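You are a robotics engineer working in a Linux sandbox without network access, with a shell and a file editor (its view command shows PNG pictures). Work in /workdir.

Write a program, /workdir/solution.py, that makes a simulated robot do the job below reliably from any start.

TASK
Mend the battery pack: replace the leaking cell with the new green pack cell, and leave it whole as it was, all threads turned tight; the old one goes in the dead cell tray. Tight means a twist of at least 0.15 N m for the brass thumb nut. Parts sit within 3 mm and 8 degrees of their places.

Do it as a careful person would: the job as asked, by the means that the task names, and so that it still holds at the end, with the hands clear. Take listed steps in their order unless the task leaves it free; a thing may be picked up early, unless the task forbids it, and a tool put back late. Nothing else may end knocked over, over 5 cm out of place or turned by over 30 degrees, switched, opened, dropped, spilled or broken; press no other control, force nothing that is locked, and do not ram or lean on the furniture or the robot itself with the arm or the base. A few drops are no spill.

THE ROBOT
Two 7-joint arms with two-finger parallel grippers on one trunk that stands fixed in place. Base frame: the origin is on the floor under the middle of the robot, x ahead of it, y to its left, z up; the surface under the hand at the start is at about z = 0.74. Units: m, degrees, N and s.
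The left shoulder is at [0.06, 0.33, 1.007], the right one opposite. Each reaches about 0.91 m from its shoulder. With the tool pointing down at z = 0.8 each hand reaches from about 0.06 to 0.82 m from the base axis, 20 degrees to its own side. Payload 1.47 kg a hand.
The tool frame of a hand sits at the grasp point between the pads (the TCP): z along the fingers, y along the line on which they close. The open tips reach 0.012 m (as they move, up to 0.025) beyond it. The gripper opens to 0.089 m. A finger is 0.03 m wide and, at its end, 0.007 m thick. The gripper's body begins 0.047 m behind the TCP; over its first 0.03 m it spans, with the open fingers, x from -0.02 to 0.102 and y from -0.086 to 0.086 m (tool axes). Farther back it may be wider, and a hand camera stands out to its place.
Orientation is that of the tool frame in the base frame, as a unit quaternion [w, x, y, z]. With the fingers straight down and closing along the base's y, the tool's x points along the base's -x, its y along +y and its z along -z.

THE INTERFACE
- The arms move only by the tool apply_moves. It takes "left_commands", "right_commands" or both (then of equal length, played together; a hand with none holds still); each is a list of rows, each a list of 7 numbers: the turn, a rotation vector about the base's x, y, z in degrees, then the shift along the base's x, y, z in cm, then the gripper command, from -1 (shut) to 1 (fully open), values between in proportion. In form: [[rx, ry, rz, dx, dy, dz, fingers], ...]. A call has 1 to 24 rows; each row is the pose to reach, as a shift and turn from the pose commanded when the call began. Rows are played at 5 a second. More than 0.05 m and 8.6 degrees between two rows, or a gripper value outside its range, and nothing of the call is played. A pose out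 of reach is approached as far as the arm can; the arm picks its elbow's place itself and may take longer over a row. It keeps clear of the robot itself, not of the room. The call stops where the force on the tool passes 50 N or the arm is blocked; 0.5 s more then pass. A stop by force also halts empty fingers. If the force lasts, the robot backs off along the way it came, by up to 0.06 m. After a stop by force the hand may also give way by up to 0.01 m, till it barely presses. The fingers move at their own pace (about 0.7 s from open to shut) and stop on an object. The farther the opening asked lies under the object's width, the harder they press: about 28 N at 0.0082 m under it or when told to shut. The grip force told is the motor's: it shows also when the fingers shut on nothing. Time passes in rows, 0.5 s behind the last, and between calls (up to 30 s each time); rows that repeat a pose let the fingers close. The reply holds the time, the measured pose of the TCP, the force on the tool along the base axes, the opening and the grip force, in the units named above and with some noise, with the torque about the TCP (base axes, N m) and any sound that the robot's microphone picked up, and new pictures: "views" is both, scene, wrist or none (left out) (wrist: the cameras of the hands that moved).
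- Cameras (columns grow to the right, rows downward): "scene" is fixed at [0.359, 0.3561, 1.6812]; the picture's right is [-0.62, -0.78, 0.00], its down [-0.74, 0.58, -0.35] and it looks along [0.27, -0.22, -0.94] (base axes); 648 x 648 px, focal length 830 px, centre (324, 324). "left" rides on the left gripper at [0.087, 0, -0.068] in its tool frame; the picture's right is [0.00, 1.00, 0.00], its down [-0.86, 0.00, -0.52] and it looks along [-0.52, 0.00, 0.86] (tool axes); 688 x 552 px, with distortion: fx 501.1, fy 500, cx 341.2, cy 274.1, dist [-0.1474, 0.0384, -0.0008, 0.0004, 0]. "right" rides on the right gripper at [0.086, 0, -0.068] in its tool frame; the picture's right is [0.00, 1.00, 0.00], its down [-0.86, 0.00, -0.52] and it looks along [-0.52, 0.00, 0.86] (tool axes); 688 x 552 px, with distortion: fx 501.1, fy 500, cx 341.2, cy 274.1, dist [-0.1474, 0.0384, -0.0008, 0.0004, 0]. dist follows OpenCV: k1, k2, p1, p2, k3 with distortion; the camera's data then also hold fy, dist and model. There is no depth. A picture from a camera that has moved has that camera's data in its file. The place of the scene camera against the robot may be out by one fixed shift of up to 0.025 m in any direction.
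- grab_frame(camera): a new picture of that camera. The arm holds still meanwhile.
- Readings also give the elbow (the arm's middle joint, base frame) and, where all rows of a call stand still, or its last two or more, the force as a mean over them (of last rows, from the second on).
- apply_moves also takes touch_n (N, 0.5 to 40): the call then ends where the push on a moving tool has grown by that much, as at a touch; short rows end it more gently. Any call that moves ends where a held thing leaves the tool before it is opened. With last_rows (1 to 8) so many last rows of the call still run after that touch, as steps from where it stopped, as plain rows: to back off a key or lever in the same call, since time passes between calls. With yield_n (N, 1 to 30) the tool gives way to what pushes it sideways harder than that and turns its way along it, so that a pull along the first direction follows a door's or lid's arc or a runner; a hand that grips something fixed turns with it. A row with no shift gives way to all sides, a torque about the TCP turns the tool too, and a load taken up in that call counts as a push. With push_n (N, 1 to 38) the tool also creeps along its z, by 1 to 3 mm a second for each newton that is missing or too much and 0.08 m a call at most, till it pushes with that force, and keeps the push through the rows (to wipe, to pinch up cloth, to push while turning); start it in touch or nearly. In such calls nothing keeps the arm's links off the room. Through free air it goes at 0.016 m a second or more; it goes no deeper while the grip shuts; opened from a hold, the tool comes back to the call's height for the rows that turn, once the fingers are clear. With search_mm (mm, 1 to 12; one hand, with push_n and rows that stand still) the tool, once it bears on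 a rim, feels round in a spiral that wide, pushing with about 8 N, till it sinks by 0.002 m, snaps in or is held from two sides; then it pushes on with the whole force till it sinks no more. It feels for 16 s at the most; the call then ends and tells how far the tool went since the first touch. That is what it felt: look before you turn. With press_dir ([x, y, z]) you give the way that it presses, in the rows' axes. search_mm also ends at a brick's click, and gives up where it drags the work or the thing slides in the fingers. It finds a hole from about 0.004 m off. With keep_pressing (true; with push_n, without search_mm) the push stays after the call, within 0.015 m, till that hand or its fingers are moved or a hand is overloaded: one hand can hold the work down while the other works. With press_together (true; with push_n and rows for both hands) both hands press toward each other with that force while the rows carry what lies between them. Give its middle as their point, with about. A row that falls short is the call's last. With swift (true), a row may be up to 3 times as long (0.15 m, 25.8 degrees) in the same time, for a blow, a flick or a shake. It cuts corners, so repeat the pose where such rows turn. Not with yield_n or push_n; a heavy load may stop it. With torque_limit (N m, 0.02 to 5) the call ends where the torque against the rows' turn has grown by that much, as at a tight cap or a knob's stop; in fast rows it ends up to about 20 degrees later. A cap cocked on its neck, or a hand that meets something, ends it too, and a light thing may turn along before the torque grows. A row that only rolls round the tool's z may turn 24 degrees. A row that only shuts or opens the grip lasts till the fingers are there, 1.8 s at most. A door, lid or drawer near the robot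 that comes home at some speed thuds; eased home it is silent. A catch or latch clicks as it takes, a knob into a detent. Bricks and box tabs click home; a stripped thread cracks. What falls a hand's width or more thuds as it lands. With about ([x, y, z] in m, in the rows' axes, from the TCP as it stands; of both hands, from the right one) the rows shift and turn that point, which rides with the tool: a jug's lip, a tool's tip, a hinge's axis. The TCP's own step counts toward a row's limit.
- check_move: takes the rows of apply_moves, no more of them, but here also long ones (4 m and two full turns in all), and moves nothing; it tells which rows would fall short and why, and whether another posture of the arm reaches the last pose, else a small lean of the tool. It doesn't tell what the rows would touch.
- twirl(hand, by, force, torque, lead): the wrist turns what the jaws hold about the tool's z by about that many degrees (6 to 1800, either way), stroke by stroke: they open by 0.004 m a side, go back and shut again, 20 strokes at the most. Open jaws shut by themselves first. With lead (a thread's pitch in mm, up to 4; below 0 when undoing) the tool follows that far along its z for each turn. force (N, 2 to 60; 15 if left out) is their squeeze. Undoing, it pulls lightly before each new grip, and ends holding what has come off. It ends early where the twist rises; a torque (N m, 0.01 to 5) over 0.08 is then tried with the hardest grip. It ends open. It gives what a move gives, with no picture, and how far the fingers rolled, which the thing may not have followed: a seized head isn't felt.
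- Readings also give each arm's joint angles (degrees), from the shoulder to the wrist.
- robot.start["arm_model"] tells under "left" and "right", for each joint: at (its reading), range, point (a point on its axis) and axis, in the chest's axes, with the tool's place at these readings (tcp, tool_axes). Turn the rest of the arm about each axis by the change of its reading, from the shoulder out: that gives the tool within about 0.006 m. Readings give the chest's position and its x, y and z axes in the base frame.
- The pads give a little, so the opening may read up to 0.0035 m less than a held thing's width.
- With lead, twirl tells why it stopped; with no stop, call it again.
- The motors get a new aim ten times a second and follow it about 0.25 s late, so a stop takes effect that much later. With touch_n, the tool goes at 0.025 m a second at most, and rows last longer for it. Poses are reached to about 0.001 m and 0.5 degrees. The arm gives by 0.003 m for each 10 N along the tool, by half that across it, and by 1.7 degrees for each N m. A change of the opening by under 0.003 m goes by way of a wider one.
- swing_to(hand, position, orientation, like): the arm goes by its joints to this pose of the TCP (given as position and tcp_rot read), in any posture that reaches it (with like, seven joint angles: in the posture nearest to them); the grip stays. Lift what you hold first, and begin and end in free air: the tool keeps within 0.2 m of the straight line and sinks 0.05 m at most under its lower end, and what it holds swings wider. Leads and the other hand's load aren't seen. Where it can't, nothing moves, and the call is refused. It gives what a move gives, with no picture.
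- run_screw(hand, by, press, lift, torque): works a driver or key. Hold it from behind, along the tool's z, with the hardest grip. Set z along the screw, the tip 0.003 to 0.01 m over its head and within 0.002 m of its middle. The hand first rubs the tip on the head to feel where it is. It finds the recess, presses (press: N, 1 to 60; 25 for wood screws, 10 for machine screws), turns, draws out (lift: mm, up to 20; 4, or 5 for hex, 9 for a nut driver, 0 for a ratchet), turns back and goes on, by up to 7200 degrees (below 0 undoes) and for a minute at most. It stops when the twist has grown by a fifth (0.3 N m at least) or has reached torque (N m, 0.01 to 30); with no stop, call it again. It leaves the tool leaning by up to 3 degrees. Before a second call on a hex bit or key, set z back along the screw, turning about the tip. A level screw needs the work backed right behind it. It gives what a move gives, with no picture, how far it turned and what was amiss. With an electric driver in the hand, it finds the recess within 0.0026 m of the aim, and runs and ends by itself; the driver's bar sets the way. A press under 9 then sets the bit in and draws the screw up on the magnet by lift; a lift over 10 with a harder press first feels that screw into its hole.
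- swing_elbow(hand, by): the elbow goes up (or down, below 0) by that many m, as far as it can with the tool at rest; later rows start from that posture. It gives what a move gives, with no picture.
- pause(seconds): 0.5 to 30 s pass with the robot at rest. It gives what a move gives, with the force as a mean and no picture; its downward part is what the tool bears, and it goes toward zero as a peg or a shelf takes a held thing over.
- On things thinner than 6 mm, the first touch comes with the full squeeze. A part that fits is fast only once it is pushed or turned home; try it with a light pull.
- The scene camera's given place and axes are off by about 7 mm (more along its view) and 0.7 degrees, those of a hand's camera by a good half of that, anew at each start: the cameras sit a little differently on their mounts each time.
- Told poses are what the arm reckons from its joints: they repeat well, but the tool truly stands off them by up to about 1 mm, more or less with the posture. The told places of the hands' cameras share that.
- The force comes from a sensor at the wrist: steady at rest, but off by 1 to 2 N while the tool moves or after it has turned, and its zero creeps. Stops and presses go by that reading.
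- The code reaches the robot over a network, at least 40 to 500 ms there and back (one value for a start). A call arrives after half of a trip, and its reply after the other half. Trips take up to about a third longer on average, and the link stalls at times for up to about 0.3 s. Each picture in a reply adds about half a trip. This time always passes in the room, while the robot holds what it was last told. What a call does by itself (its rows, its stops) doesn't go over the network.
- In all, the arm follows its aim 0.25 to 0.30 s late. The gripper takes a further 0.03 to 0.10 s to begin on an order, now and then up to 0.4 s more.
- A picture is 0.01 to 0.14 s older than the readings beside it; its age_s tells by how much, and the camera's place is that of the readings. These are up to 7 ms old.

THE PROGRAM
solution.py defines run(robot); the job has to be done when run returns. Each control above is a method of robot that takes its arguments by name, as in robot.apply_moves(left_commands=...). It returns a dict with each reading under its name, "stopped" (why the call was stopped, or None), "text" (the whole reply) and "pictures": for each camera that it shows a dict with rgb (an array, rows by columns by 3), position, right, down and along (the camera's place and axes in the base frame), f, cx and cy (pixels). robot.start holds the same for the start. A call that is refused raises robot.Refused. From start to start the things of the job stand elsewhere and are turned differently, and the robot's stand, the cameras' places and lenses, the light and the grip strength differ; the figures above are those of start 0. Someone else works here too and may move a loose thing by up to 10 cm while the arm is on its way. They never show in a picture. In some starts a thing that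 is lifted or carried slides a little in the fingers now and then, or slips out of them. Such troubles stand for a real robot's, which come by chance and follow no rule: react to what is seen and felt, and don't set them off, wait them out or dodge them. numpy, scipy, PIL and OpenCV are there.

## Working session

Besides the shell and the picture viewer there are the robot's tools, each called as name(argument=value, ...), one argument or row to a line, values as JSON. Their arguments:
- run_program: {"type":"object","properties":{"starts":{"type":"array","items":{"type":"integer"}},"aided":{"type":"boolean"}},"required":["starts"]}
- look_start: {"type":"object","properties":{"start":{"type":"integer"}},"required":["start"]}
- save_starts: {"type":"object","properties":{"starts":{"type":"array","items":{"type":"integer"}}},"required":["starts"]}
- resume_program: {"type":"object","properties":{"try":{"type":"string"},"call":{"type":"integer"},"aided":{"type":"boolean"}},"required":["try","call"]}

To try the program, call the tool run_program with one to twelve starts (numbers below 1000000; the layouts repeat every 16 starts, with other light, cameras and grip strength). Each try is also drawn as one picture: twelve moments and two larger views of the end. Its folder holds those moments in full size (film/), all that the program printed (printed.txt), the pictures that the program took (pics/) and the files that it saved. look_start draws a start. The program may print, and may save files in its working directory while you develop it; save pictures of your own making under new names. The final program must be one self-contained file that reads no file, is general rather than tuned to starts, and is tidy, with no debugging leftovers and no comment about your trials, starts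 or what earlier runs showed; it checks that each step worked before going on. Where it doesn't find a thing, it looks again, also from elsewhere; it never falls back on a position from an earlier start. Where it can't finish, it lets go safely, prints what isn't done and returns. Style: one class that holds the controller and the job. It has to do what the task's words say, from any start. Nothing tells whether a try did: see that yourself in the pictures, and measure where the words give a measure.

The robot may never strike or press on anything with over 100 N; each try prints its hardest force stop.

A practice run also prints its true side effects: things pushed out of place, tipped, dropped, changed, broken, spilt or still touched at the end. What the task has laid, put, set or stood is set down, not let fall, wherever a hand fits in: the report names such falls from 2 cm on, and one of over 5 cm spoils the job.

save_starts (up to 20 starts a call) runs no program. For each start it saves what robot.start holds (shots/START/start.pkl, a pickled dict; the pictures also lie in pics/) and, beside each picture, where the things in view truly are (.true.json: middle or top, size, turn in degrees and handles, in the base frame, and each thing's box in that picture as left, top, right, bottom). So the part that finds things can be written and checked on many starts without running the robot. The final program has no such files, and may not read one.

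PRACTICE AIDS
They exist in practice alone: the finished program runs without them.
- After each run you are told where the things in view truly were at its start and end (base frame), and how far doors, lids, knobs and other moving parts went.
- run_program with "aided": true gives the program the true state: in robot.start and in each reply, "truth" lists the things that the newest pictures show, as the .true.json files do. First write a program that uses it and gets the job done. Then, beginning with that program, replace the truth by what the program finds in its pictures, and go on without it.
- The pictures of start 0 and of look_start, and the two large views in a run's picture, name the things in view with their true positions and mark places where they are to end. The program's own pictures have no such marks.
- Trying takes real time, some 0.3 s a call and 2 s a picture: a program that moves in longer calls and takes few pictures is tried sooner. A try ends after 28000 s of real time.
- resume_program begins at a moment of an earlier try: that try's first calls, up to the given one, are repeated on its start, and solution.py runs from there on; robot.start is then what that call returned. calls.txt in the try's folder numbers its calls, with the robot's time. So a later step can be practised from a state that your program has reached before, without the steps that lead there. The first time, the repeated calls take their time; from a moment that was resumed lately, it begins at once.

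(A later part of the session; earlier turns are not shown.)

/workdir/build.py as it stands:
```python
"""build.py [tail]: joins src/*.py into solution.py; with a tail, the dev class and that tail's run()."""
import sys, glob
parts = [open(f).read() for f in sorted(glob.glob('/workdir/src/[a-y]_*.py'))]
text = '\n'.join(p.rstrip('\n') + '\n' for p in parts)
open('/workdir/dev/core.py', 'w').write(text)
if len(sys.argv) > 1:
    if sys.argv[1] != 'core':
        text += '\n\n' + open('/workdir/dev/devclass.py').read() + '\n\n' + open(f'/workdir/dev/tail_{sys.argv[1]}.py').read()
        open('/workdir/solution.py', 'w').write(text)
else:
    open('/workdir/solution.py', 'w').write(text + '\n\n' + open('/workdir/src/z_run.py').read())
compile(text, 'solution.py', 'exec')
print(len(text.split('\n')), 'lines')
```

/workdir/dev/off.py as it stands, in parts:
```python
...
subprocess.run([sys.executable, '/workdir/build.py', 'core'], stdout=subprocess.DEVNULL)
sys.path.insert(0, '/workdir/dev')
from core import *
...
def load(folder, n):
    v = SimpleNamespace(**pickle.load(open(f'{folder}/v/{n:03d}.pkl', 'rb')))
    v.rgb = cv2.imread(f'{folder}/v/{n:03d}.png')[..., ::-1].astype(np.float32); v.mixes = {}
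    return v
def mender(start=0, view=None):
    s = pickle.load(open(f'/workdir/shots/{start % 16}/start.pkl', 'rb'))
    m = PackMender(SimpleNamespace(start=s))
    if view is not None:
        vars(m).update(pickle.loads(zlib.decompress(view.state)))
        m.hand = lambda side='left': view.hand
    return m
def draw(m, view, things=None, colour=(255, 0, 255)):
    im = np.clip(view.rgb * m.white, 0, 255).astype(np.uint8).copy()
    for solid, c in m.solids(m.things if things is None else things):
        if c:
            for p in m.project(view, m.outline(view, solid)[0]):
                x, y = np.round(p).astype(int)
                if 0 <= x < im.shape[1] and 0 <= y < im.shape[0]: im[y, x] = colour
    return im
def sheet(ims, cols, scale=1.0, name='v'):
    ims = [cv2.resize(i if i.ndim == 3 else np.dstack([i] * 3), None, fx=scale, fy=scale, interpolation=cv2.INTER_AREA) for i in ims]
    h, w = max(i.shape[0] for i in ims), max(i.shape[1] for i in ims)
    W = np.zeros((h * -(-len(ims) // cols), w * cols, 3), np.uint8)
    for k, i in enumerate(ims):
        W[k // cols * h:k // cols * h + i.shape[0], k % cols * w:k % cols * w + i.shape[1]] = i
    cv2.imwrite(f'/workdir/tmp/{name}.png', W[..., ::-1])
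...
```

run_program(
  starts=[0,3,6,10],
  aided=true,
)

```text
start 0: the program ran to its end; ended at 758 s after 444 calls; force stops 0; side effects: none; picture: runs/023_start0/film.png
truly, at the start (base frame, m): battery pack base middle [0.539, 0.198, 0.776], turned -110.0 degrees; battery pack cover middle [0.539, 0.198, 0.789], turned -110.0 degrees; green pack cell middle [0.57, 0.024, 0.749], turned -68.0 degrees; brass thumb nut middle [0.56, 0.258, 0.809], turned -110.0 degrees; brass thumb nut middle [0.517, 0.138, 0.809], turned -110.0 degrees; dead cell tray top [0.656, 0.395, 0.744], turned 90.0 degrees; battery box switch middle [0.686, -0.119, 0.827], turned to -12.0 degrees (shut -12.0, open 12.0); yellow rig plug middle [0.569, -0.094, 0.745], turned 90.0 degrees; yellow banana lead middle [0.458, -0.12, 0.742]; yellow rig plug middle [0.569, -0.146, 0.745], turned 90.0 degrees; battery box middle [0.716, -0.12, 0.782], turned -90.0 degrees; black rig plug middle [0.577, -0.204, 0.745], turned 90.0 degrees; black banana lead middle [0.466, -0.23, 0.742]; black rig plug middle [0.577, -0.256, 0.745], turned 90.0 degrees; ammeter middle [0.716, -0.252, 0.802], turned -90.0 degrees; spare cell holder middle [0.666, 0.27, 0.749], turned -90.0 degrees
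truly, at the end (base frame, m): battery pack base middle [0.511, 0.165, 0.776], turned -108.0 degrees; battery pack cover middle [0.48, 0.381, 0.773], turned -150.0 degrees; green pack cell middle [0.479, 0.175, 0.761], turned -108.0 degrees; green pack cell middle [0.57, 0.024, 0.749], turned -68.0 degrees; green pack cell middle [0.542, 0.155, 0.761], turned -108.0 degrees; cell clamp bar middle [0.372, 0.29, 0.745], turned 0.0 degrees; cell clamp bar middle [0.431, 0.25, 0.745], turned -60.0 degrees; protection board middle [0.67, 0.09, 0.75], turned -45.0 degrees; brass thumb nut middle [0.682, 0.163, 0.747], turned 82.0 degrees; brass thumb nut middle [0.4, 0.201, 0.747], turned 66.0 degrees; leaking cell middle [0.511, 0.165, 0.761], turned -108.0 degrees; dead cell tray top [0.656, 0.395, 0.744], turned 90.0 degrees; spare cell holder middle [0.666, 0.27, 0.749], turned -90.0 degrees; dead cell tray middle [0.656, 0.395, 0.752], turned -90.0 degrees; black banana lead middle [0.466, -0.23, 0.742]; red rig plug middle [0.573, -0.315, 0.745], turned 90.0 degrees
truly, parts that move: battery box switch turns from -12 (shut) to 12 (open) degrees: -12 at the start, -12 to -12 on the way, -12 at the end
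Trying to put the leaking cell in the tray: the pack is not where it was
Trying to put the leaking cell in the tray: the pack is not where it was
Trying to put the leaking cell in the tray: the pack is not where it was
Trying to put the leaking cell in the tray: the pack is not where it was
Trying to put the leaking cell in the tray: the pack is not where it was
Trying to put the leaking cell in the tray: the pack is not where it was
Not done: put the leaking cell in the tray, fit the new cell, fit the clamp bar, fit the clamp bar, fit the board, fit the cover, fit the thumb nut, fit the thumb nut, tighten the first thumb nut again, push the pack back, draw the hands back

start 3: the program ran to its end; ended at 1874 s after 1047 calls; force stops 0; side effects: none; picture: runs/023_start3/film.png
truly, at the start (base frame, m): battery pack base middle [0.666, 0.07, 0.776], turned -42.0 degrees; battery pack cover middle [0.666, 0.07, 0.789], turned -42.0 degrees; green pack cell middle [0.56, 0.21, 0.749], turned -159.0 degrees; brass thumb nut middle [0.618, 0.113, 0.809], turned -42.0 degrees; brass thumb nut middle [0.714, 0.028, 0.809], turned -42.0 degrees; dead cell tray top [0.656, 0.395, 0.744], turned 90.0 degrees; yellow banana lead middle [0.458, -0.12, 0.742]; yellow rig plug middle [0.569, -0.094, 0.745], turned 90.0 degrees; yellow rig plug middle [0.569, -0.146, 0.745], turned 90.0 degrees; black banana lead middle [0.466, -0.23, 0.742]; battery box switch middle [0.686, -0.119, 0.827], turned to -12.0 degrees (shut -12.0, open 12.0); black rig plug middle [0.577, -0.204, 0.745], turned 90.0 degrees; black rig plug middle [0.577, -0.256, 0.745], turned 90.0 degrees; battery box middle [0.716, -0.12, 0.782], turned -90.0 degrees; red rig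 plug middle [0.573, -0.315, 0.745], turned 90.0 degrees; ammeter middle [0.716, -0.252, 0.802], turned -90.0 degrees
truly, at the end (base frame, m): battery pack base middle [0.598, 0.061, 0.776], turned -31.0 degrees; battery pack cover middle [0.598, 0.061, 0.789], turned -31.0 degrees; brass thumb nut middle [0.584, 0.107, 0.813], turned 33.0 degrees; brass thumb nut middle [0.653, 0.028, 0.809], turned 26.0 degrees; leaking cell middle [0.656, 0.394, 0.753], turned -90.0 degrees; dead cell tray top [0.656, 0.395, 0.744], turned 90.0 degrees; yellow rig plug middle [0.569, -0.094, 0.745], turned 90.0 degrees; battery box switch middle [0.686, -0.119, 0.827], turned to -12.0 degrees (shut -12.0, open 12.0); spare cell holder middle [0.666, 0.27, 0.749], turned -90.0 degrees; yellow banana lead middle [0.458, -0.12, 0.742]; yellow rig plug middle [0.569, -0.146, 0.745], turned 90.0 degrees; battery box middle [0.716, -0.12, 0.782], turned -90.0 degrees; black banana lead middle [0.466, -0.23, 0.742]; red rig plug middle [0.573, -0.315, 0.745], turned 90.0 degrees; black rig plug middle [0.577, -0.204, 0.745], turned 90.0 degrees; black rig plug middle [0.577, -0.256, 0.745], turned 90.0 degrees
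truly, parts that move: battery box switch turns from -12 (shut) to 12 (open) degrees: -12 at the start, -12 to -12 on the way, -12 at the end
Trying to take off the thumb nut: the thumb nut slipped out of the fingers
Trying to fit the new cell: the new cell is not where it was
Trying to fit the new cell: the new cell is not where it was
Trying to fit the cover: the cover does not go into its place
Trying to fit the thumb nut: the pack is not where it was
Trying to fit the thumb nut: the pack is not where it was
Trying to fit the thumb nut: the thumb nut does not get tight
Trying to fit the thumb nut: the fingers missed the thumb nut
Trying to fit the thumb nut: the fingers missed the thumb nut
Trying to fit the thumb nut: the fingers missed the thumb nut
Trying to fit the thumb nut: the fingers missed the thumb nut
Trying to fit the thumb nut: the fingers missed the thumb nut
Not done: fit the thumb nut, tighten the first thumb nut again, push the pack back, draw the hands back

start 6: the program ran to its end; ended at 2007 s after 935 calls; force stops 0; side effects: none; picture: runs/023_start6/film.png
truly, at the start (base frame, m): battery pack base middle [0.446, 0.224, 0.776], turned -126.0 degrees; battery pack cover middle [0.446, 0.224, 0.789], turned -126.0 degrees; green pack cell middle [0.425, 0.392, 0.749], turned 170.0 degrees; brass thumb nut middle [0.483, 0.276, 0.809], turned -126.0 degrees; brass thumb nut middle [0.408, 0.172, 0.809], turned -126.0 degrees; dead cell tray top [0.506, 0.545, 0.744], turned 90.0 degrees; battery box switch middle [0.536, 0.031, 0.827], turned to -12.0 degrees (shut -12.0, open 12.0); battery box middle [0.566, 0.03, 0.782], turned -90.0 degrees; ammeter middle [0.566, -0.102, 0.802], turned -90.0 degrees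; yellow rig plug middle [0.419, 0.004, 0.745], turned 90.0 degrees; black rig plug middle [0.427, -0.054, 0.745], turned 90.0 degrees; yellow rig plug middle [0.419, 0.056, 0.745], turned 90.0 degrees; black rig plug middle [0.427, -0.106, 0.745], turned 90.0 degrees; red rig plug middle [0.423, -0.165, 0.745], turned 90.0 degrees; yellow banana lead middle [0.308, 0.03, 0.742]; black banana lead middle [0.316, -0.08, 0.742]
truly, at the end (base frame, m): battery pack base middle [0.442, 0.232, 0.776], turned -132.0 degrees; battery pack cover middle [0.442, 0.231, 0.789], turned -132.0 degrees; brass thumb nut middle [0.399, 0.185, 0.809], turned -33.0 degrees; leaking cell middle [0.503, 0.529, 0.753], turned -89.0 degrees; dead cell tray top [0.506, 0.545, 0.744], turned 90.0 degrees; yellow rig plug middle [0.419, 0.056, 0.745], turned 90.0 degrees; battery box switch middle [0.536, 0.031, 0.827], turned to -12.0 degrees (shut -12.0, open 12.0); yellow rig plug middle [0.419, 0.004, 0.745], turned 90.0 degrees; yellow banana lead middle [0.308, 0.03, 0.742]; battery box middle [0.566, 0.03, 0.782], turned -90.0 degrees; black rig plug middle [0.427, -0.054, 0.745], turned 90.0 degrees; load box middle [0.566, -0.418, 0.789], turned -90.0 degrees; converter middle [0.566, -0.258, 0.787], turned -90.0 degrees; spare cell holder middle [0.516, 0.42, 0.749], turned -90.0 degrees; black banana lead middle [0.316, -0.08, 0.742]; black rig plug middle [0.427, -0.106, 0.745], turned 90.0 degrees
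truly, parts that move: battery box switch turns from -12 (shut) to 12 (open) degrees: -12 at the start, -12 to -12 on the way, -12 at the end
Trying to fit the clamp bar: the clamp bar is not where it was
Trying to fit the thumb nut: the pack is not where it was
The pack is mended.

start 10: the program ran to its end; ended at 603 s after 339 calls; force stops 0; side effects: none; picture: runs/023_start10/film.png
truly, at the start (base frame, m): battery pack base middle [0.63, 0.212, 0.776], turned -107.0 degrees; battery pack cover middle [0.63, 0.212, 0.789], turned -107.0 degrees; green pack cell middle [0.718, 0.523, 0.749], turned -163.0 degrees; brass thumb nut middle [0.649, 0.274, 0.809], turned -107.0 degrees; brass thumb nut middle [0.612, 0.151, 0.809], turned -107.0 degrees; dead cell tray top [0.822, 0.213, 0.744], turned 173.0 degrees; yellow banana lead middle [0.558, -0.02, 0.742]; black banana lead middle [0.566, -0.13, 0.742]; yellow rig plug middle [0.669, -0.046, 0.745], turned 90.0 degrees; yellow rig plug middle [0.669, 0.006, 0.745], turned 90.0 degrees; black rig plug middle [0.677, -0.104, 0.745], turned 90.0 degrees; black rig plug middle [0.677, -0.156, 0.745], turned 90.0 degrees
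truly, at the end (base frame, m): battery pack base middle [0.628, 0.208, 0.776], turned -104.0 degrees; battery pack cover middle [0.636, 0.208, 0.801], turned -105.0 degrees; green pack cell middle [0.718, 0.523, 0.749], turned -163.0 degrees; brass thumb nut middle [0.51, 0.232, 0.747], turned 69.0 degrees; brass thumb nut middle [0.491, 0.272, 0.747], turned 115.0 degrees; dead cell tray top [0.822, 0.213, 0.744], turned 173.0 degrees; black banana lead middle [0.566, -0.13, 0.742]
truly, parts that move: battery box switch turns from -12 (shut) to 12 (open) degrees: -12 at the start, -12 to -12 on the way, -12 at the end
Trying to take off the cover: the cover slipped out of the fingers
Trying to take off the board: the pack is not where it was
Trying to take off the board: the pack is nowhere to be seen
Trying to take off the board: the pack is nowhere to be seen
Trying to take off the board: the pack is nowhere to be seen
Trying to take off the board: the pack is nowhere to be seen
Trying to take off the board: the pack is nowhere to be seen
Not done: take off the board, take off the clamp bar, take off the clamp bar, find the leaking cell, put the leaking cell in the tray, fit the new cell, fit the clamp bar, fit the clamp bar, fit the board, fit the cover, fit the thumb nut, fit the thumb nut, tighten the first thumb nut again, push the pack back, draw the hands back
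```

```bash
cd /workdir; cat > dev/lg.sh <<'E'
#!/bin/bash
# lg.sh run from to : compact log between two call numbers
awk -v a=$2 -v b=$3 '{ if ($1 ~ /^[0-9]+$/) n=$1; if (n>=a && n<=b) print }' /workdir/runs/$1/log.txt | grep -v "check time\|every row is in reach" | sed -E 's/ T[-0-9.e]+ / /; s/<go//; s/ t=[0-9.]+//; s/stopped in row ([0-9]+) \((left|right) hand\):?/r\1/; s/(\.[0-9]{4})[0-9]+/\1/g' | cut -c1-${4:-170}
E
chmod +x dev/lg.sh; for s in 0 3 6 10; do echo "--- $s"; grep "STEP\|TROUBLE\|top of\|gap of\|wall" runs/023_start$s/log.txt | cut -c1-110 | awk '!(/wall/ && seen[$0]++)' | tr '\n' ';' | sed 's/== STEP/\n/g; s/  */ /g'; echo; done
```

```text
--- 0

 0 look the table over call 0 t=0.0; wall 0.498 ground 0.262; wall 0.498 ground 0.282; top of cover: 0.40 mm; wall 0.498 ground 0.278; wall 0.498 ground 0.288;
 1 draw the pack near call 44 t=73.2;
 2 take off the thumb nut call 44 t=73.2;
 3 take off the thumb nut call 102 t=192.9;
 4 take off the cover call 170 t=323.0;
 5 take off the board call 196 t=359.8;
 6 take off the clamp bar call 225 t=404.3;
 7 take off the clamp bar call 255 t=448.3;
 8 find the leaking cell call 280 t=483.7;
 9 put the leaking cell in the tray call 284 t=488.4;TROUBLE the pack is not where it was;TROUBLE the pack is not where it was;TROUBLE the pack is not where it was;TROUBLE the pack is not where it was;TROUBLE the pack is not where it was;TROUBLE the pack is not where it was;
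 10 let go call 437 t=741.8;
--- 3

 0 look the table over call 0 t=0.0; wall 0.498 ground 0.285; wall 0.498 ground 0.304; top of cover: 0.50 mm; wall 0.498 ground 0.311; wall 0.498 ground 0.322;
 1 draw the pack near call 40 t=68.4;
 2 take off the thumb nut call 55 t=90.8;TROUBLE the thumb nut slipped out of the fingers;
 3 take off the thumb nut call 118 t=216.1;
 4 take off the cover call 200 t=364.1;
 5 take off the board call 224 t=401.1;
 6 take off the clamp bar call 261 t=458.7;
 7 take off the clamp bar call 288 t=496.1;
 8 find the leaking cell call 311 t=530.0;
 9 put the leaking cell in the tray call 315 t=536.4;
 10 fit the new cell call 351 t=590.5;TROUBLE the new cell is not where it was;TROUBLE the new cell is not where it was; gap of new cell: -0.03 mm; top of new cell: -1.20 mm;
 11 fit the clamp bar call 399 t=667.1; gap of clamp bar: 1.75 mm; top of clamp bar: -0.40 mm;
 12 fit the clamp bar call 429 t=717.3; gap of clamp bar: 1.73 mm; top of clamp bar: -0.50 mm;
 13 fit the board call 453 t=753.5; gap of board: 0.84 mm; top of board: -0.40 mm;
 14 fit the cover call 481 t=796.6;TROUBLE the cover does not go into its place; gap of cover: 0.32 mm; top of cover: 0.10 mm;
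 15 fit the thumb nut call 579 t=952.0; gap of thumb nut: 5.18 mm;TROUBLE the pack is not where it was;TROUBLE the pack is not where it was; gap of thumb nut: 3.95 mm; top of thumb nut: -1.30 mm;
 16 fit the thumb nut call 900 t=1638.4; gap of thumb nut: 6.63 mm;TROUBLE the thumb nut does not get tight;TROUBLE the fingers missed the thumb nut;TROUBLE the fingers missed the thumb nut;TROUBLE the fingers missed the thumb nut;TROUBLE the fingers missed the thumb nut;TROUBLE the fingers missed the thumb nut;
 17 let go call 1045 t=1870.6;
--- 6

 0 look the table over call 0 t=0.0; wall 0.648 ground 0.308; wall 0.648 ground 0.328; top of cover: 0.50 mm; wall 0.648 ground 0.332; wall 0.648 ground 0.343;
 1 draw the pack near call 44 t=87.5;
 2 take off the thumb nut call 44 t=87.5;
 3 take off the thumb nut call 115 t=245.0;
 4 take off the cover call 181 t=387.6;
 5 take off the board call 205 t=430.9;
 6 take off the clamp bar call 239 t=493.2;
 7 take off the clamp bar call 265 t=534.8;
 8 find the leaking cell call 293 t=582.9;
 9 put the leaking cell in the tray call 299 t=591.9;
 10 fit the new cell call 344 t=674.0; gap of new cell: 0.09 mm; top of new cell: -1.40 mm;
 11 fit the clamp bar call 368 t=719.1;TROUBLE the clamp bar is not where it was; gap of clamp bar: 1.27 mm; top of clamp bar: -0.60 mm;
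 12 fit the clamp bar call 415 t=806.1; gap of clamp bar: 0.77 mm; top of clamp bar: -0.60 mm;
 13 fit the board call 443 t=853.7; gap of board: 0.58 mm; top of board: -0.50 mm;
 14 fit the cover call 472 t=903.9; gap of cover: 0.18 mm; top of cover: -0.10 mm;
 15 fit the thumb nut call 508 t=967.3; gap of thumb nut: 4.09 mm; top of thumb nut: -1.30 mm;
 16 fit the thumb nut call 615 t=1240.0; gap of thumb nut: 5.03 mm;TROUBLE the pack is not where it was; gap of thumb nut: 5.02 mm; top of thumb nut: -1.30 mm;
 17 tighten the first thumb nut again call 915 t=1963.2; top of thumb nut: -1.20 mm;
 18 push the pack back call 934 t=2004.8;
 19 draw the hands back call 934 t=2004.8;
--- 10

 0 look the table over call 0 t=0.0; wall 0.606 ground 0.306; wall 0.606 ground 0.326; top of cover: 0.60 mm; wall 0.594 ground 0.309; wall 0.594 ground 0.321;
 1 draw the pack near call 40 t=74.5;
 2 take off the thumb nut call 40 t=74.5;
 3 take off the thumb nut call 108 t=218.6;
 4 take off the cover call 167 t=343.4;TROUBLE the cover slipped out of the fingers;
 5 take off the board call 206 t=402.2;TROUBLE the pack is not where it was;TROUBLE in recover the pack is nowhere to be seen;TROUBLE in recover the pack is nowhere to be seen;TROUBLE in recover the pack is nowhere to be seen;TROUBLE in recover the pack is nowhere to be seen;TROUBLE in recover the pack is nowhere to be seen;
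 6 let go call 337 t=600.5;
```

View /workdir/runs/023_start6/film.png

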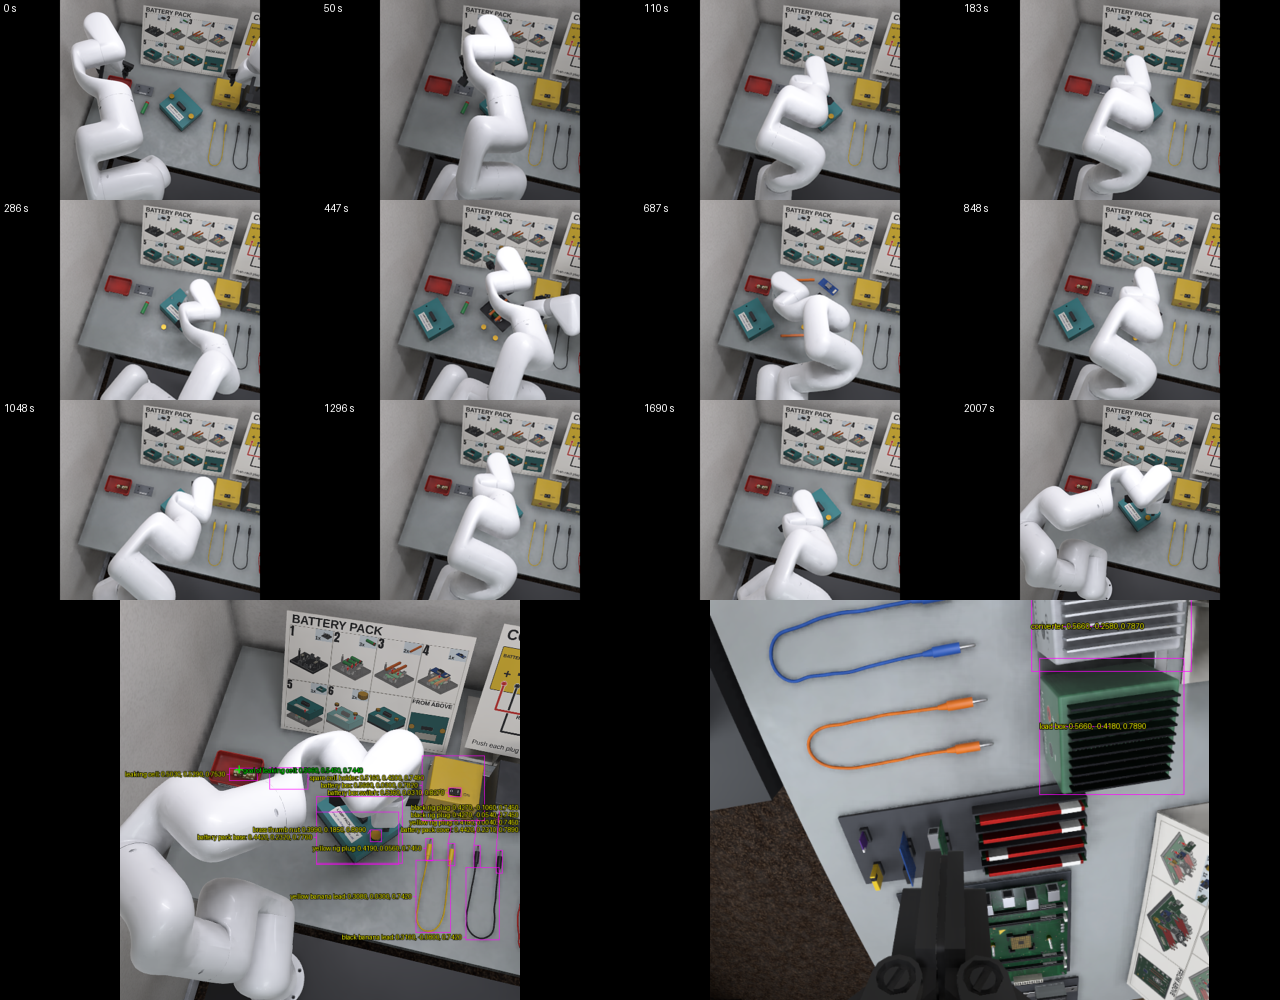

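```bash
cd /workdir; grep "fit pack" runs/023_start0/log.txt | cut -c8-120 | head -34 | awk 'NR>8' | cut -c1-80; dev/lg.sh 023_start0 284 312 150
```

```text
pack(table) v[3] [0.5352 0.1997 0.7400 | 69.5 0.0 0.0] sup 0.61 seen 0.64 d [0.5
pack(table) v[3] [0.5224 0.2061 0.7400 | 160.1 0.0 0.0] sup 0.25 seen 0.76 d [0.
pack(table) v[3] [0.5354 0.1995 0.7400 | -110.3 0.0 0.0] sup 0.71 seen 0.67 d [0
pack(table) v[3] [0.5224 0.2061 0.7400 | -19.9 0.0 0.0] sup 0.31 seen 0.60 d [0.
pack(table) v[4] [0.5588 0.2124 0.7400 | 160.0 0.0 0.0] sup 0.22 seen 0.66 d [0.
pack(table) v[4] [0.5491 0.2245 0.7400 | -109.8 0.0 0.0] sup 0.33 seen 0.65 d [0
pack(table) v[4] [0.5550 0.2019 0.7400 | -20.1 0.0 0.0] sup 0.43 seen 0.45 d [0.
pack(table) v[4] [0.5491 0.2241 0.7400 | 70.3 0.0 0.0] sup 0.23 seen 0.62 d [0.5
pack(table) v[5] [0.5385 0.1940 0.7400 | 69.9 0.0 0.0] sup 0.78 seen 1.00 d [0.5
pack(table) v[5] [0.5388 0.1929 0.7400 | 171.2 0.0 0.0] sup 0.08 seen 1.00 d [0.
pack(table) v[5] [0.5386 0.1940 0.7400 | -110.1 0.0 0.0] sup 1.00 seen 1.00 d [0
pack(table) v[5] [0.5392 0.1934 0.7400 | -31.1 0.0 0.0] sup 0.08 seen 1.00 d [0.
pack(table) v[6] [0.5408 0.1939 0.7400 | 70.2 0.0 0.0] sup 0.65 seen 0.95 d [0.5
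pack(table) v[6] [0.5578 0.2012 0.7400 | 160.1 0.0 0.0] sup 0.25 seen 0.91 d [0.
pack(table) v[6] [0.5409 0.1940 0.7400 | -109.9 0.0 0.0] sup 0.82 seen 0.97 d [0
pack(table) v[6] [0.5578 0.2012 0.7400 | -19.9 0.0 0.0] sup 0.27 seen 0.89 d [0.
pack(table) v[7] [0.5421 0.1944 0.7400 | 70.1 0.0 0.0] sup 0.64 seen 0.89 d [0.5
pack(table) v[7] [0.5421 0.1831 0.7400 | 157.4 0.0 0.0] sup 0.13 seen 0.92 d [0.
pack(table) v[7] [0.5422 0.1946 0.7400 | -109.9 0.0 0.0] sup 0.80 seen 0.90 d [0
pack(table) v[7] [0.5425 0.1834 0.7400 | -23.0 0.0 0.0] sup 0.13 seen 0.89 d [0.
pack(table) v[8, 9, 10] [0.5395 0.1983 0.7400 | -110.0 0.0 0.0] sup 0.83 seen 0.
pack(table) v[8, 9, 10, 1, 2, 3, 4, 5, 6, 7] [0.5395 0.1983 0.7400 | -109.9 0.0 
pack(table) v[8, 9, 10] [0.5395 0.1983 0.7404 | -109.9 0.0 0.0] sup 0.83 seen 0.
pack(table) v[8, 9, 10, 1, 2, 3, 4, 5, 6, 7] [0.5395 0.1982 0.7404 | -109.9 0.0 
pack(table) v[11] [0.5393 0.1980 0.7404 | -109.9 0.0 0.0] sup 0.81 seen 0.79 d [
pack(table) v[12] [0.5396 0.1976 0.7404 | -110.0 0.0 0.0] sup 0.69 seen 0.57 d [
284 VIEW 30 inspect_cells
   fit pack(table) v[30] [0.5414 0.1978 0.7404 | -109.4 0.0 0.0] sup 0.69 seen 0.81 d [-0.0003 0.0015 0.0000 | 0.0 0.0 0.0]
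   share 0.44
   share 0.00
   share 0.92
   share 0.00
   share 0.68
   share 0.00
   share 0.43
   share 0.00
   share 0.95
== STEP 9 put the leaking cell in the tray call 284
   chose [0.5414 0.1978 0.7837 | -109.4 0.0 0.0] [0.0149 0.0079]
287 fingers<reach_for<remove<discard [2] l[0.5390 0.1977 0.8800 | -150.1 0.1 -0.1] F[0.2, 0.0, 0.0] w0.0224 sw33 j82,33,-74,116,37,60,20
   chose [0.5414 0.1978 0.7837 | -109.4 0.0 0.0] [0.0149 0.0079]
289 move<travel<reach_for<remove [7] l[0.5418 0.1972 0.8487 | -109.4 -0.1 -0.2] F[-0.1, 0.0, -0.2] w0.022 sw41 j81,42,-75,116,48,61,54
290 VIEW 31 look<reach_for<remove<discard
   fit pack(table) v[31] [0.5410 0.1974 0.7404 | -109.2 0.0 0.0] sup 0.69 seen 0.89 d [0.0005 -0.0002 0.0000 | 0.2 0.0 0.0]
291 move<creep<reach_for<remove [15, 2.5] l[0.5402 0.1976 0.7840 | -109.0 -0.2 0.3] F[0.1, -0.1, 0.2] w0.022 sw42 j76,47,-66,118,55,55,50
292 VIEW 32 look<reach_for<remove<discard
   fit pack(table) v[32] [0.5409 0.1961 0.7404 | -109.2 0.0 0.0] sup 0.42 seen 0.55 d [0.0013 0.0003 0.0000 | 0.0 0.0 0.0]
   fit pack(table) v[32] [0.5361 0.1902 0.7404 | 63.2 0.0 0.0] sup 0.07 seen 0.53 d [0.0084 -0.0023 0.0000 | 172.4 0.0 0.0]
   fit pack(table) v[32] [0.5324 0.1882 0.7404 | 155.9 0.0 0.0] sup 0.05 seen 0.44 d [0.0116 -0.0051 0.0000 | -94.8 0.0 0.0]
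   fit pack(table) v[32] [0.5370 0.1917 0.7404 | -114.7 0.0 0.0] sup 0.07 seen 0.50 d [0.0067 -0.0019 0.0000 | -5.5 0.0 0.0]
   fit pack(table) v[32] [0.5355 0.1866 0.7404 | -26.1 0.0 0.0] sup 0.03 seen 0.43 d [0.0121 -0.0017 0.0000 | 83.1 0.0 0.0]
TROUBLE the pack is not where it was
293 tuck<move<recover<recover swing_elbow['left', 0.0413] l[0.5407 0.1977 0.7835 | -109.1 -0.2 0.3] F[-0.1, -0.2, 0.2] w0.022 sw27 j66,35,-53,120,40,4
294 move<recover<recover [12] l[0.5400 0.1981 0.8908 | -109.0 -0.1 0.1] F[0.1, 0.1, 0.0] w0.022 sw22 j76,23,-66,116,25,56,68
295 move<let_up<recover<recover [6] r[0.4627 0.1323 0.7856 | -45.1 -0.1 47.8] F[0.2, -0.1, 0.0] w0.0 j-100,-44,142,127,-22,-35,-48
296 move<let_up<recover<recover [4] r[0.4665 0.1394 0.8095 | -45.0 -0.4 49.7] F[0.1, 0.3, -0.2] w0.0 j-98,-42,140,127,-22,-35,-49
297 move<let_up<recover<recover [5] r[0.4012 0.0744 0.8861 | -44.9 0.2 50.2] F[0.1, 0.2, 0.5] w0.0 j-77,-18,124,150,-15,-32,-64
298 move<let_up<recover<recover [5] r[0.4019 0.0731 0.9853 | -44.7 -0.1 50.1] F[-0.1, 0.2, -0.2] w0.0 j9,-9,39,148,-9,-11,-75
299 move<let_up<recover<recover [16] r[0.4197 -0.3597 1.0601 | -100.2 -0.1 -0.1] F[0.1, 0.3, -0.1] w0.0 j8,-23,-11,124,-4,79,-80
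300 fingers<search<recover<recover [2] l[0.5407 0.1982 0.8906 | -109.0 -0.2 0.0] F[0.2, -0.2, -0.2] w0.06 sw22 j76,23,-66,116,25,56,68
301 move<travel<search<recover [12] l[0.5607 0.1973 0.9403 | 180.0 0.1 -0.1] F[0.3, -0.1, -0.1] w0.06 sw14 j63,16,-53,108,15,62,4
302 VIEW 33 search<recover<recover
   fit pack(table) v[33] [0.5327 0.1879 0.7404 | 71.7 0.0 0.0] sup 0.65 seen 1.00 d [0.0118 -0.0048 0.0000 | -179.1 0.0 0.0]
   fit pack(table) v[33] [0.5290 0.1934 0.7404 | 171.0 0.0 0.0] sup 0.07 seen 1.00 d [0.0078 -0.0101 0.0000 | -79.8 0.0 0.0]
   fit pack(table) v[33] [0.5327 0.1879 0.7404 | -108.3 0.0 0.0] sup 0.79 seen 1.00 d [0.0118 -0.0048 0.0000 | 0.9 0.0 0.0]
   fit pack(table) v[33] [0.5303 0.1881 0.7404 | -5.4 0.0 0.0] sup 0.09 seen 1.00 d [0.0123 -0.0071 0.0000 | 103.9 0.0 0.0]
303 VIEW 34 look<hold_down<remove<discard
   fit pack(table) v[34] [0.5326 0.1880 0.7404 | -108.3 0.0 0.0] sup 0.79 seen 1.00 d [-0.0001 -0.0001 0.0000 | -0.0 0.0 0.0]
   chose [0.5326 0.1880 0.7837 | -108.3 0.0 0.0] [ 0.0149 -0.0023]
306 move<hold_down<remove<discard [19] r[0.4260 0.0421 0.9759 | 149.9 -0.1 -50.0] F[0.4, 0.1, -0.2] w0.0 j28,-8,21,138,91,10,-6
307 move<hold_down<remove<discard [5] r[0.4265 0.0420 0.8755 | 149.9 0.0 -50.0] F[-0.1, -0.1, -0.3] w0.0 j28,7,19,133,134,12,-55
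308 move<hold_down<remove<discard [5] r[0.4686 0.1152 0.8053 | 150.0 -0.0 -49.8] F[0.1, 0.4, -0.4] w0.0 j37,29,11,113,148,12,-71
309 move<creep<hold_down<remove [8, 2.5] r[0.4757 0.1276 0.7748 | 149.9 0.0 -50.4] F[-0.1, 0.0, 0.3] w0.0 j40,35,8,110,150,15,-73
310 feel<hold_down<remove<discard [15, 3] r[0.4762 0.1291 0.7732 | 150.0 0.1 -50.5] F[1.0, 1.7, 0.6] w0.0 j40,35,8,109,150,15,-74 STOP r5
311 hold_down<remove<discard [6, 30, [0, 0, -1], True] r[0.4789 0.1337 0.7682 | 150.4 0.7 -51.8] F[-3.6, -1.4, 29.5] w0.0 j41,36,7,109,151,17,-75
312 fingers<reach_for<remove<discard [2] l[0.5597 0.1968 0.9408 | -179.9 0.2 -0.1] F[0.4, -0.3, 0.1] w0.0224 sw14 j63,16,-53,108,15,62,5
```

```bash
cd /workdir; dev/lg.sh 023_start3 40 55 140 | grep -v VIEW | tail -14; echo ...; dev/lg.sh 023_start3 100 120 150 | grep -v VIEW; echo; grep "fit pack" runs/023_start3/log.txt | awk '{print $3,$4,$5,$8,$12}' | sed -n '30,200p' | awk '{k=substr($2,1,6) substr($3,1,5); if (k!=p && $5>0.4) printf "%s %s %s %s; ",$1,$2,$3,$4; p=k}'
```

```text
43 move<travel<reach_for<slide [2] l[0.6667 0.0703 0.8955 | -41.3 0.0 0.0] F[0.2, 0.1, 0.2] w0.036 sw33 j48,50,-44,67,33,75,146
   fit pack(table) v[11] [0.6653 0.0701 0.7405 | -41.6 0.0 0.0] sup 0.73 seen 0.90 d [-0.0002 0.0000 0.0000 | -0.0 0.0 0.0]
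45 move<settle<reach_for<slide [2] l[0.6648 0.0698 0.8944 | -41.9 0.0 0.0] F[0.3, -0.4, 0.0] w0.036 sw33 j49,50,-44,67,33,75,146
46 move<settle<reach_for<slide [2] l[0.6658 0.0705 0.8953 | -41.4 0.0 0.0] F[0.1, 0.0, 0.0] w0.036 sw33 j49,50,-44,67,33,75,146
47 move<creep<reach_for<slide [15, 2.5] l[0.6648 0.0700 0.8293 | -41.4 0.0 0.0] F[0.0, 0.2, -0.6] w0.036 sw32 j49,53,-41,72,35,67,145
   fit pack(table) v[12] [0.6657 0.0702 0.7405 | -41.5 0.0 0.0] sup 0.62 seen 0.79 d [0.0002 0.0002 0.0000 | 0.1 0.0 0.0]
49 move<settle<reach_for<slide [2] l[0.6654 0.0698 0.8307 | -41.9 0.0 0.0] F[-0.1, -0.4, 0.3] w0.036 sw32 j49,53,-41,72,35,67,144
50 move<settle<reach_for<slide [2] l[0.6662 0.0704 0.8298 | -41.5 0.0 0.0] F[0.0, 0.0, 0.2] w0.036 sw32 j49,53,-41,72,35,67,145
51 fingers<grip<slide<draw_near [2] l[0.6662 0.0704 0.8299 | -41.5 0.0 0.0] F[-0.5, 0.2, 0.5] w0.016 sw32 j49,53,-41,72,35,67,145
52 move<slide<draw_near [10] l[0.6360 0.0852 0.8299 | -41.3 0.0 0.0] F[0.5, -0.3, 1.7] w0.016 sw30 j54,47,-43,84,34,62,143
53 fingers<slide<draw_near [2] l[0.6359 0.0853 0.8298 | -41.3 0.0 0.0] F[0.1, 0.4, -0.2] w0.0364 sw30 j54,47,-43,84,34,62,143
54 move<slide<draw_near [4] l[0.6355 0.0850 0.8949 | -41.3 0.0 0.0] F[0.0, 0.4, -0.3] w0.0364 sw31 j55,43,-46,80,32,70,144
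   fit pack(table) v[13] [0.6349 0.0847 0.7405 | -41.3 0.0 0.0] sup 0.77 seen 0.89 d [-0.0003 -0.0006 0.0000 | 0.2 0.0 0.0]
== STEP 2 take off the thumb nut call 55
...
100 load<unscrew<remove<take_off pause[0.5] l[0.5869 0.1261 0.8353 | -29.9 -0.2 0.1] F[0.6, 0.2, -0.3] w0.0236 sw59 j78,61,-77,100,62,74,135
101 feel<unscrew<remove<take_off [4, 2] l[0.5868 0.1261 0.8390 | -29.9 -0.2 0.1] F[0.0, -0.6, -0.4] w0.0236 sw59 j78,60,-78,100,62,74,135
102 load<unscrew<remove<take_off pause[0.5] l[0.5868 0.1262 0.8389 | -29.9 -0.2 0.1] F[-0.3, -0.3, -0.5] w0.0236 sw59 j78,60,-78,100,62,74,135
103 load<lift_off<remove<take_off pause[0.5] l[0.5868 0.1261 0.8389 | -29.9 -0.2 0.1] F[-0.1, -0.1, -0.5] w0.0236 sw59 j78,60,-78,100,62,74,135
104 feel<lift_off<remove<take_off [17, 20] l[0.5870 0.1268 0.8593 | -29.9 -0.2 0.1] F[-0.1, 0.2, -0.2] w0.0236 sw59 j78,59,-79,99,60,76,136
105 load<lift_off<remove<take_off pause[0.5] l[0.5870 0.1268 0.8591 | -29.9 -0.2 0.1] F[-0.2, 0.2, -0.5] w0.0236 sw59 j78,59,-79,99,60,76,136
106 move<lift_off<remove<take_off [2] l[0.5867 0.1270 0.8623 | -29.9 -0.2 0.1] F[-0.3, -0.1, -0.2] w0.0236 sw59 j78,59,-79,99,60,76,136
   fit thumb nut(hand) v[16] [0.5861 0.1272 0.8339 | -29.9 -0.8 0.1] sup 0.76 seen 0.59 d [-0.0003 -0.0002 -0.0010 | 0.0 -0.8 0.0]
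   chose [0.7207 0.1700 0.7688 | -120.0 0.6 -0.0] [0.0358 0.0357 0.0354 0.0353]
109 move<travel<set_down<park [2] l[0.5873 0.1261 0.8904 | -29.9 -0.2 0.1] F[0.1, 0.1, -0.3] w0.0236 sw58 j78,56,-81,97,57,79,137
110 tuck<move<travel<set_down swing_elbow['left', 0.0640] l[0.5871 0.1260 0.8902 | -29.9 -0.2 0.1] F[0.1, 0.4, -0.4] w0.0236 sw34 j70,38,-62,99,37,65,
111 move<travel<set_down<park [14] l[0.6896 0.1611 0.8903 | -98.9 0.7 -0.5] F[0.2, 1.6, 0.6] w0.0 sw30 j40,48,-41,70,30,73,81 STOP r12 the held thing 
TROUBLE the thumb nut slipped out of the fingers
112 fingers<recover<recover [2] l[0.6892 0.1599 0.8899 | -99.0 0.6 -0.4] F[0.0, 0.4, 1.1] w0.004 sw30 j40,48,-41,70,30,73,81
113 move<recover<recover [2] l[0.6892 0.1599 0.8910 | -99.0 0.6 -0.4] F[-0.2, 0.7, 1.2] w0.004 sw30 j40,48,-41,70,30,73,81
114 fingers<search<recover<recover [2] l[0.6892 0.1599 0.8910 | -99.0 0.6 -0.4] F[-0.1, 0.6, 1.1] w0.0596 sw30 j40,48,-41,70,30,73,81
115 tuck<move<travel<search swing_elbow['left', -0.0175] l[0.6891 0.1598 0.8906 | -99.0 0.5 -0.3] F[-0.2, 0.8, 0.9] w0.0596 sw41 j46,53,-54,69,41,77,7
116 move<travel<search<recover [24] l[0.6806 0.1470 0.9318 | 94.6 0.2 -0.3] F[0.2, 0.2, 0.9] w0.0596 sw19 j35,41,-29,70,19,74,-79
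117 move<travel<search<recover [6] l[0.6798 0.1458 0.9402 | 60.1 0.3 0.2] F[-0.2, 0.2, 0.4] w0.0596 sw14 j30,40,-22,68,14,76,-110
   fit thumb nut(None) v[17] [0.6078 0.2501 0.7405 | 106.9 0.0 0.0] sup 0.65 seen 1.00 
   fit thumb nut(None) v[17] [0.6078 0.2501 0.7405 | -163.1 0.0 0.0] sup 0.65 seen 1.00 
   fit thumb nut(None) v[17] [0.6078 0.2501 0.7405 | -73.1 0.0 0.0] sup 0.65 seen 1.00 
   fit thumb nut(None) v[17] [0.6078 0.2501 0.7405 | 16.9 0.0 0.0] sup 0.65 seen 1.00 
== STEP 3 take off the thumb nut call 118
119 fingers<reach_for<wind_up<unscrew [2] l[0.6799 0.1459 0.9404 | 60.2 0.3 0.2] F[-0.4, 0.5, 0.6] w0.0356 sw14 j30,40,-22,68,14,76,-110
   chose [0.6831 0.0425 0.8305 | 168.7 0.0 0.0] [0.0148 0.0147 0.0147 0.0146]

v[12] [0.6657 0.0702 -41.5; v[13] [0.6349 0.0847 -41.3; v[15] [0.6350 0.0848 -41.3; v[18] [0.6343 0.0844 -40.1; v[21] [0.6332 0.0835 -40.4; v[29] [0.6329 0.0831 -40.4; v[31] [0.6331 0.0839 -40.5; v[32] [0.6327 0.0834 -40.5; v[34] [0.6336 0.0838 -40.4; v[35] [0.6333 0.0840 -40.4; v[36] [0.6329 0.0837 -40.4; v[47] [0.6335 0.0839 -40.4; v[77] [0.6327 0.0839 -40.5; v[88] [0.6312 0.0854 -40.8; v[93] [0.6251 0.0828 -47.7; v[94] [0.6247 0.0827 -47.6; v[101] [0.6051 0.0633 -31.9; v[104] [0.6048 0.0630 -32.0; v[107] [0.6050 0.0635 -31.9; v[108] [0.6035 0.0611 -34.1; v[111] [0.6037 0.0609 -34.0; v[115] [0.6038 0.0610 -34.0; v[116] [0.6041 0.0607 -33.4; v[117] [0.5972 0.0610 -31.3; v[118] [0.5976 0.0607 -31.3; 
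```

```bash
cd /workdir; dev/lg.sh 023_start3 900 945 150 | grep "VIEW\|fit \|gap\|feel" | cut -c1-140; grep -n "VIEW" runs/023_start3/log.txt | awk '$3>=88' | awk '{printf "%s:%s ", $3,$4}' | cut -c1-1500; cat > tmp/t6.py <<'E'
import sys; sys.path.insert(0,'/workdir/dev')
from off import *
f=sys.argv[1]; sc=float(sys.argv[2]); cols=int(sys.argv[3])
ims=[]
for n in map(int,sys.argv[4:]):
    v=load('runs/'+f,abs(n)); m=mender(0,v); im=draw(m,v) if n>0 else np.clip(v.rgb*m.white,0,255).astype(np.uint8).copy()
    cv2.putText(im,str(abs(n)),(5,30),0,1,(255,255,0),2); ims.append(im)
sheet(ims,cols,sc)
E
cp tmp/t6.py dev/show.py
```

```text
== STEP 16 fit the thumb nut call 900
908 VIEW 109 look<reach_for<pick_up<put_on
   fit thumb nut(table) v[109] [0.6091 0.2544 0.7405 | 106.9 0.0 0.0] sup 0.63 seen 1.00 d [0.0038 -0.0025 0.0000 | -0.0 0.0 0.0]
911 VIEW 110 look<reach_for<pick_up<put_on
   fit thumb nut(table) v[110] [0.6104 0.2547 0.7405 | 106.8 0.0 0.0] sup 0.51 seen 1.00 d [-0.0001 -0.0013 0.0000 | -0.1 0.0 0.0]
918 VIEW 111 aim<seat<put_on
   fit thumb nut(hand) v[111] [0.5489 0.0966 0.8321 | -164.5 0.6 -0.0] sup 0.65 seen 0.60 d [0.0015 0.0001 -0.0020 | 0.0 0.5 -0.0]
   fit pack(table) v[111] [0.6037 0.0609 0.7405 | -34.0 0.0 0.0] sup 0.69 seen 0.48 d [0.0003 -0.0001 0.0000 | 0.1 0.0 0.0]
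922 VIEW 112 aim<seat<put_on
   fit thumb nut(hand) v[112] [0.5505 0.0960 0.8157 | -164.9 -0.7 0.4] sup 0.60 seen 0.61 d [0.0008 0.0002 -0.0008 | 0.0 -0.4 -0.0]
   fit pack(table) v[112] [0.6036 0.0605 0.7405 | -33.9 0.0 0.0] sup 0.62 seen 0.39 d [0.0001 -0.0004 0.0000 | 0.1 0.0 0.0]
926 feel<seat<put_on [16, 2.5] l[0.5520 0.0967 0.8409 | -165.1 -0.5 -0.1] F[0.1, -0.4, -0.1] w0.024 sw21 j64,30,-44,107,26,53,23 STOP r8 
929 VIEW 113 aim<seat<put_on
   fit thumb nut(hand) v[113] [0.5498 0.0959 0.8333 | -164.6 -0.2 0.1] sup 0.63 seen 0.61 d [0.0010 0.0001 -0.0006 | 0.0 -0.5 -0.0]
   fit pack(table) v[113] [0.6037 0.0607 0.7405 | -34.0 0.0 0.0] sup 0.63 seen 0.56 d [-0.0000 0.0002 0.0000 | -0.1 0.0 0.0]
934 VIEW 114 aim<seat<put_on
   fit thumb nut(hand) v[114] [0.5504 0.0967 0.8165 | -165.1 -0.0 0.0] sup 0.68 seen 0.62 d [-0.0001 0.0001 -0.0001 | 0.0 0.2 -0.0]
   fit pack(table) v[114] [0.6031 0.0601 0.7405 | -34.1 0.0 0.0] sup 0.70 seen 0.39 d [-0.0001 -0.0008 0.0000 | -0.1 0.0 0.0]
937 feel<seat<put_on [16, 2.5] l[0.5520 0.0965 0.8408 | -164.9 0.2 0.1] F[0.0, 0.1, 0.3] w0.024 sw20 j64,30,-43,108,26,52,23 STOP r9 
   gap of thumb nut: 6.63 mm
941 VIEW 115 look<reach_for<wind_up<screw
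   fit pack(table) v[115] [0.6038 0.0610 0.7405 | -34.0 0.0 0.0] sup 0.79 seen 0.76 d [0.0001 0.0011 0.0000 | 0.1 0.0 0.0]
944 VIEW 116 look<reach_for<wind_up<screw
   fit pack(table) v[116] [0.6041 0.0607 0.7405 | -33.4 0.0 0.0] sup 0.55 seen 0.40 d [0.0004 -0.0001 0.0000 | 0.5 0.0 0.0]
88:aim<seat<put_on<go 89:aim<seat<put_on<go 90:look<reach_for<wind_up<screw 91:look<reach_for<wind_up<screw 92:look<screw<put_on<go 93:search<recover<recover<go 94:look<reach_for<wind_up<unscrew 95:look<reach_for<wind_up<unscrew 96:park<take_off<put_on<go 97:look<reach_for<pick_up<put_on 98:look<reach_for<pick_up<put_on 99:aim<seat<put_on<go 100:park<recover<recover<go 101:search<recover<recover<go 102:look<reach_for<pick_up<put_on 103:look<reach_for<pick_up<put_on 104:aim<seat<put_on<go 105:aim<seat<put_on<go 106:look<reach_for<wind_up<screw 107:look<reach_for<wind_up<screw 108:look<screw<put_on<go 109:look<reach_for<pick_up<put_on 110:look<reach_for<pick_up<put_on 111:aim<seat<put_on<go 112:aim<seat<put_on<go 113:aim<seat<put_on<go 114:aim<seat<put_on<go 115:look<reach_for<wind_up<screw 116:look<reach_for<wind_up<screw 117:look<reach_for<wind_up<unscrew 118:look<reach_for<wind_up<unscrew 119:look<reach_for<wind_up<unscrew 120:look<reach_for<wind_up<unscrew 121:look<reach_for<wind_up<unscrew 122:look<reach_for<wind_up<unscrew 123:look<reach_for<wind_up<unscrew 124:look<reach_for<wind_up<unscrew 125:look<reach_for<wind_up<unscrew 126:look<reach_for<wind_up<unscrew 
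```

```bash
cd /workdir; python dev/show.py 023_start3 0.62 3 17 110 112 92 99 108 116 118 -120
```

```text
(no output)
```

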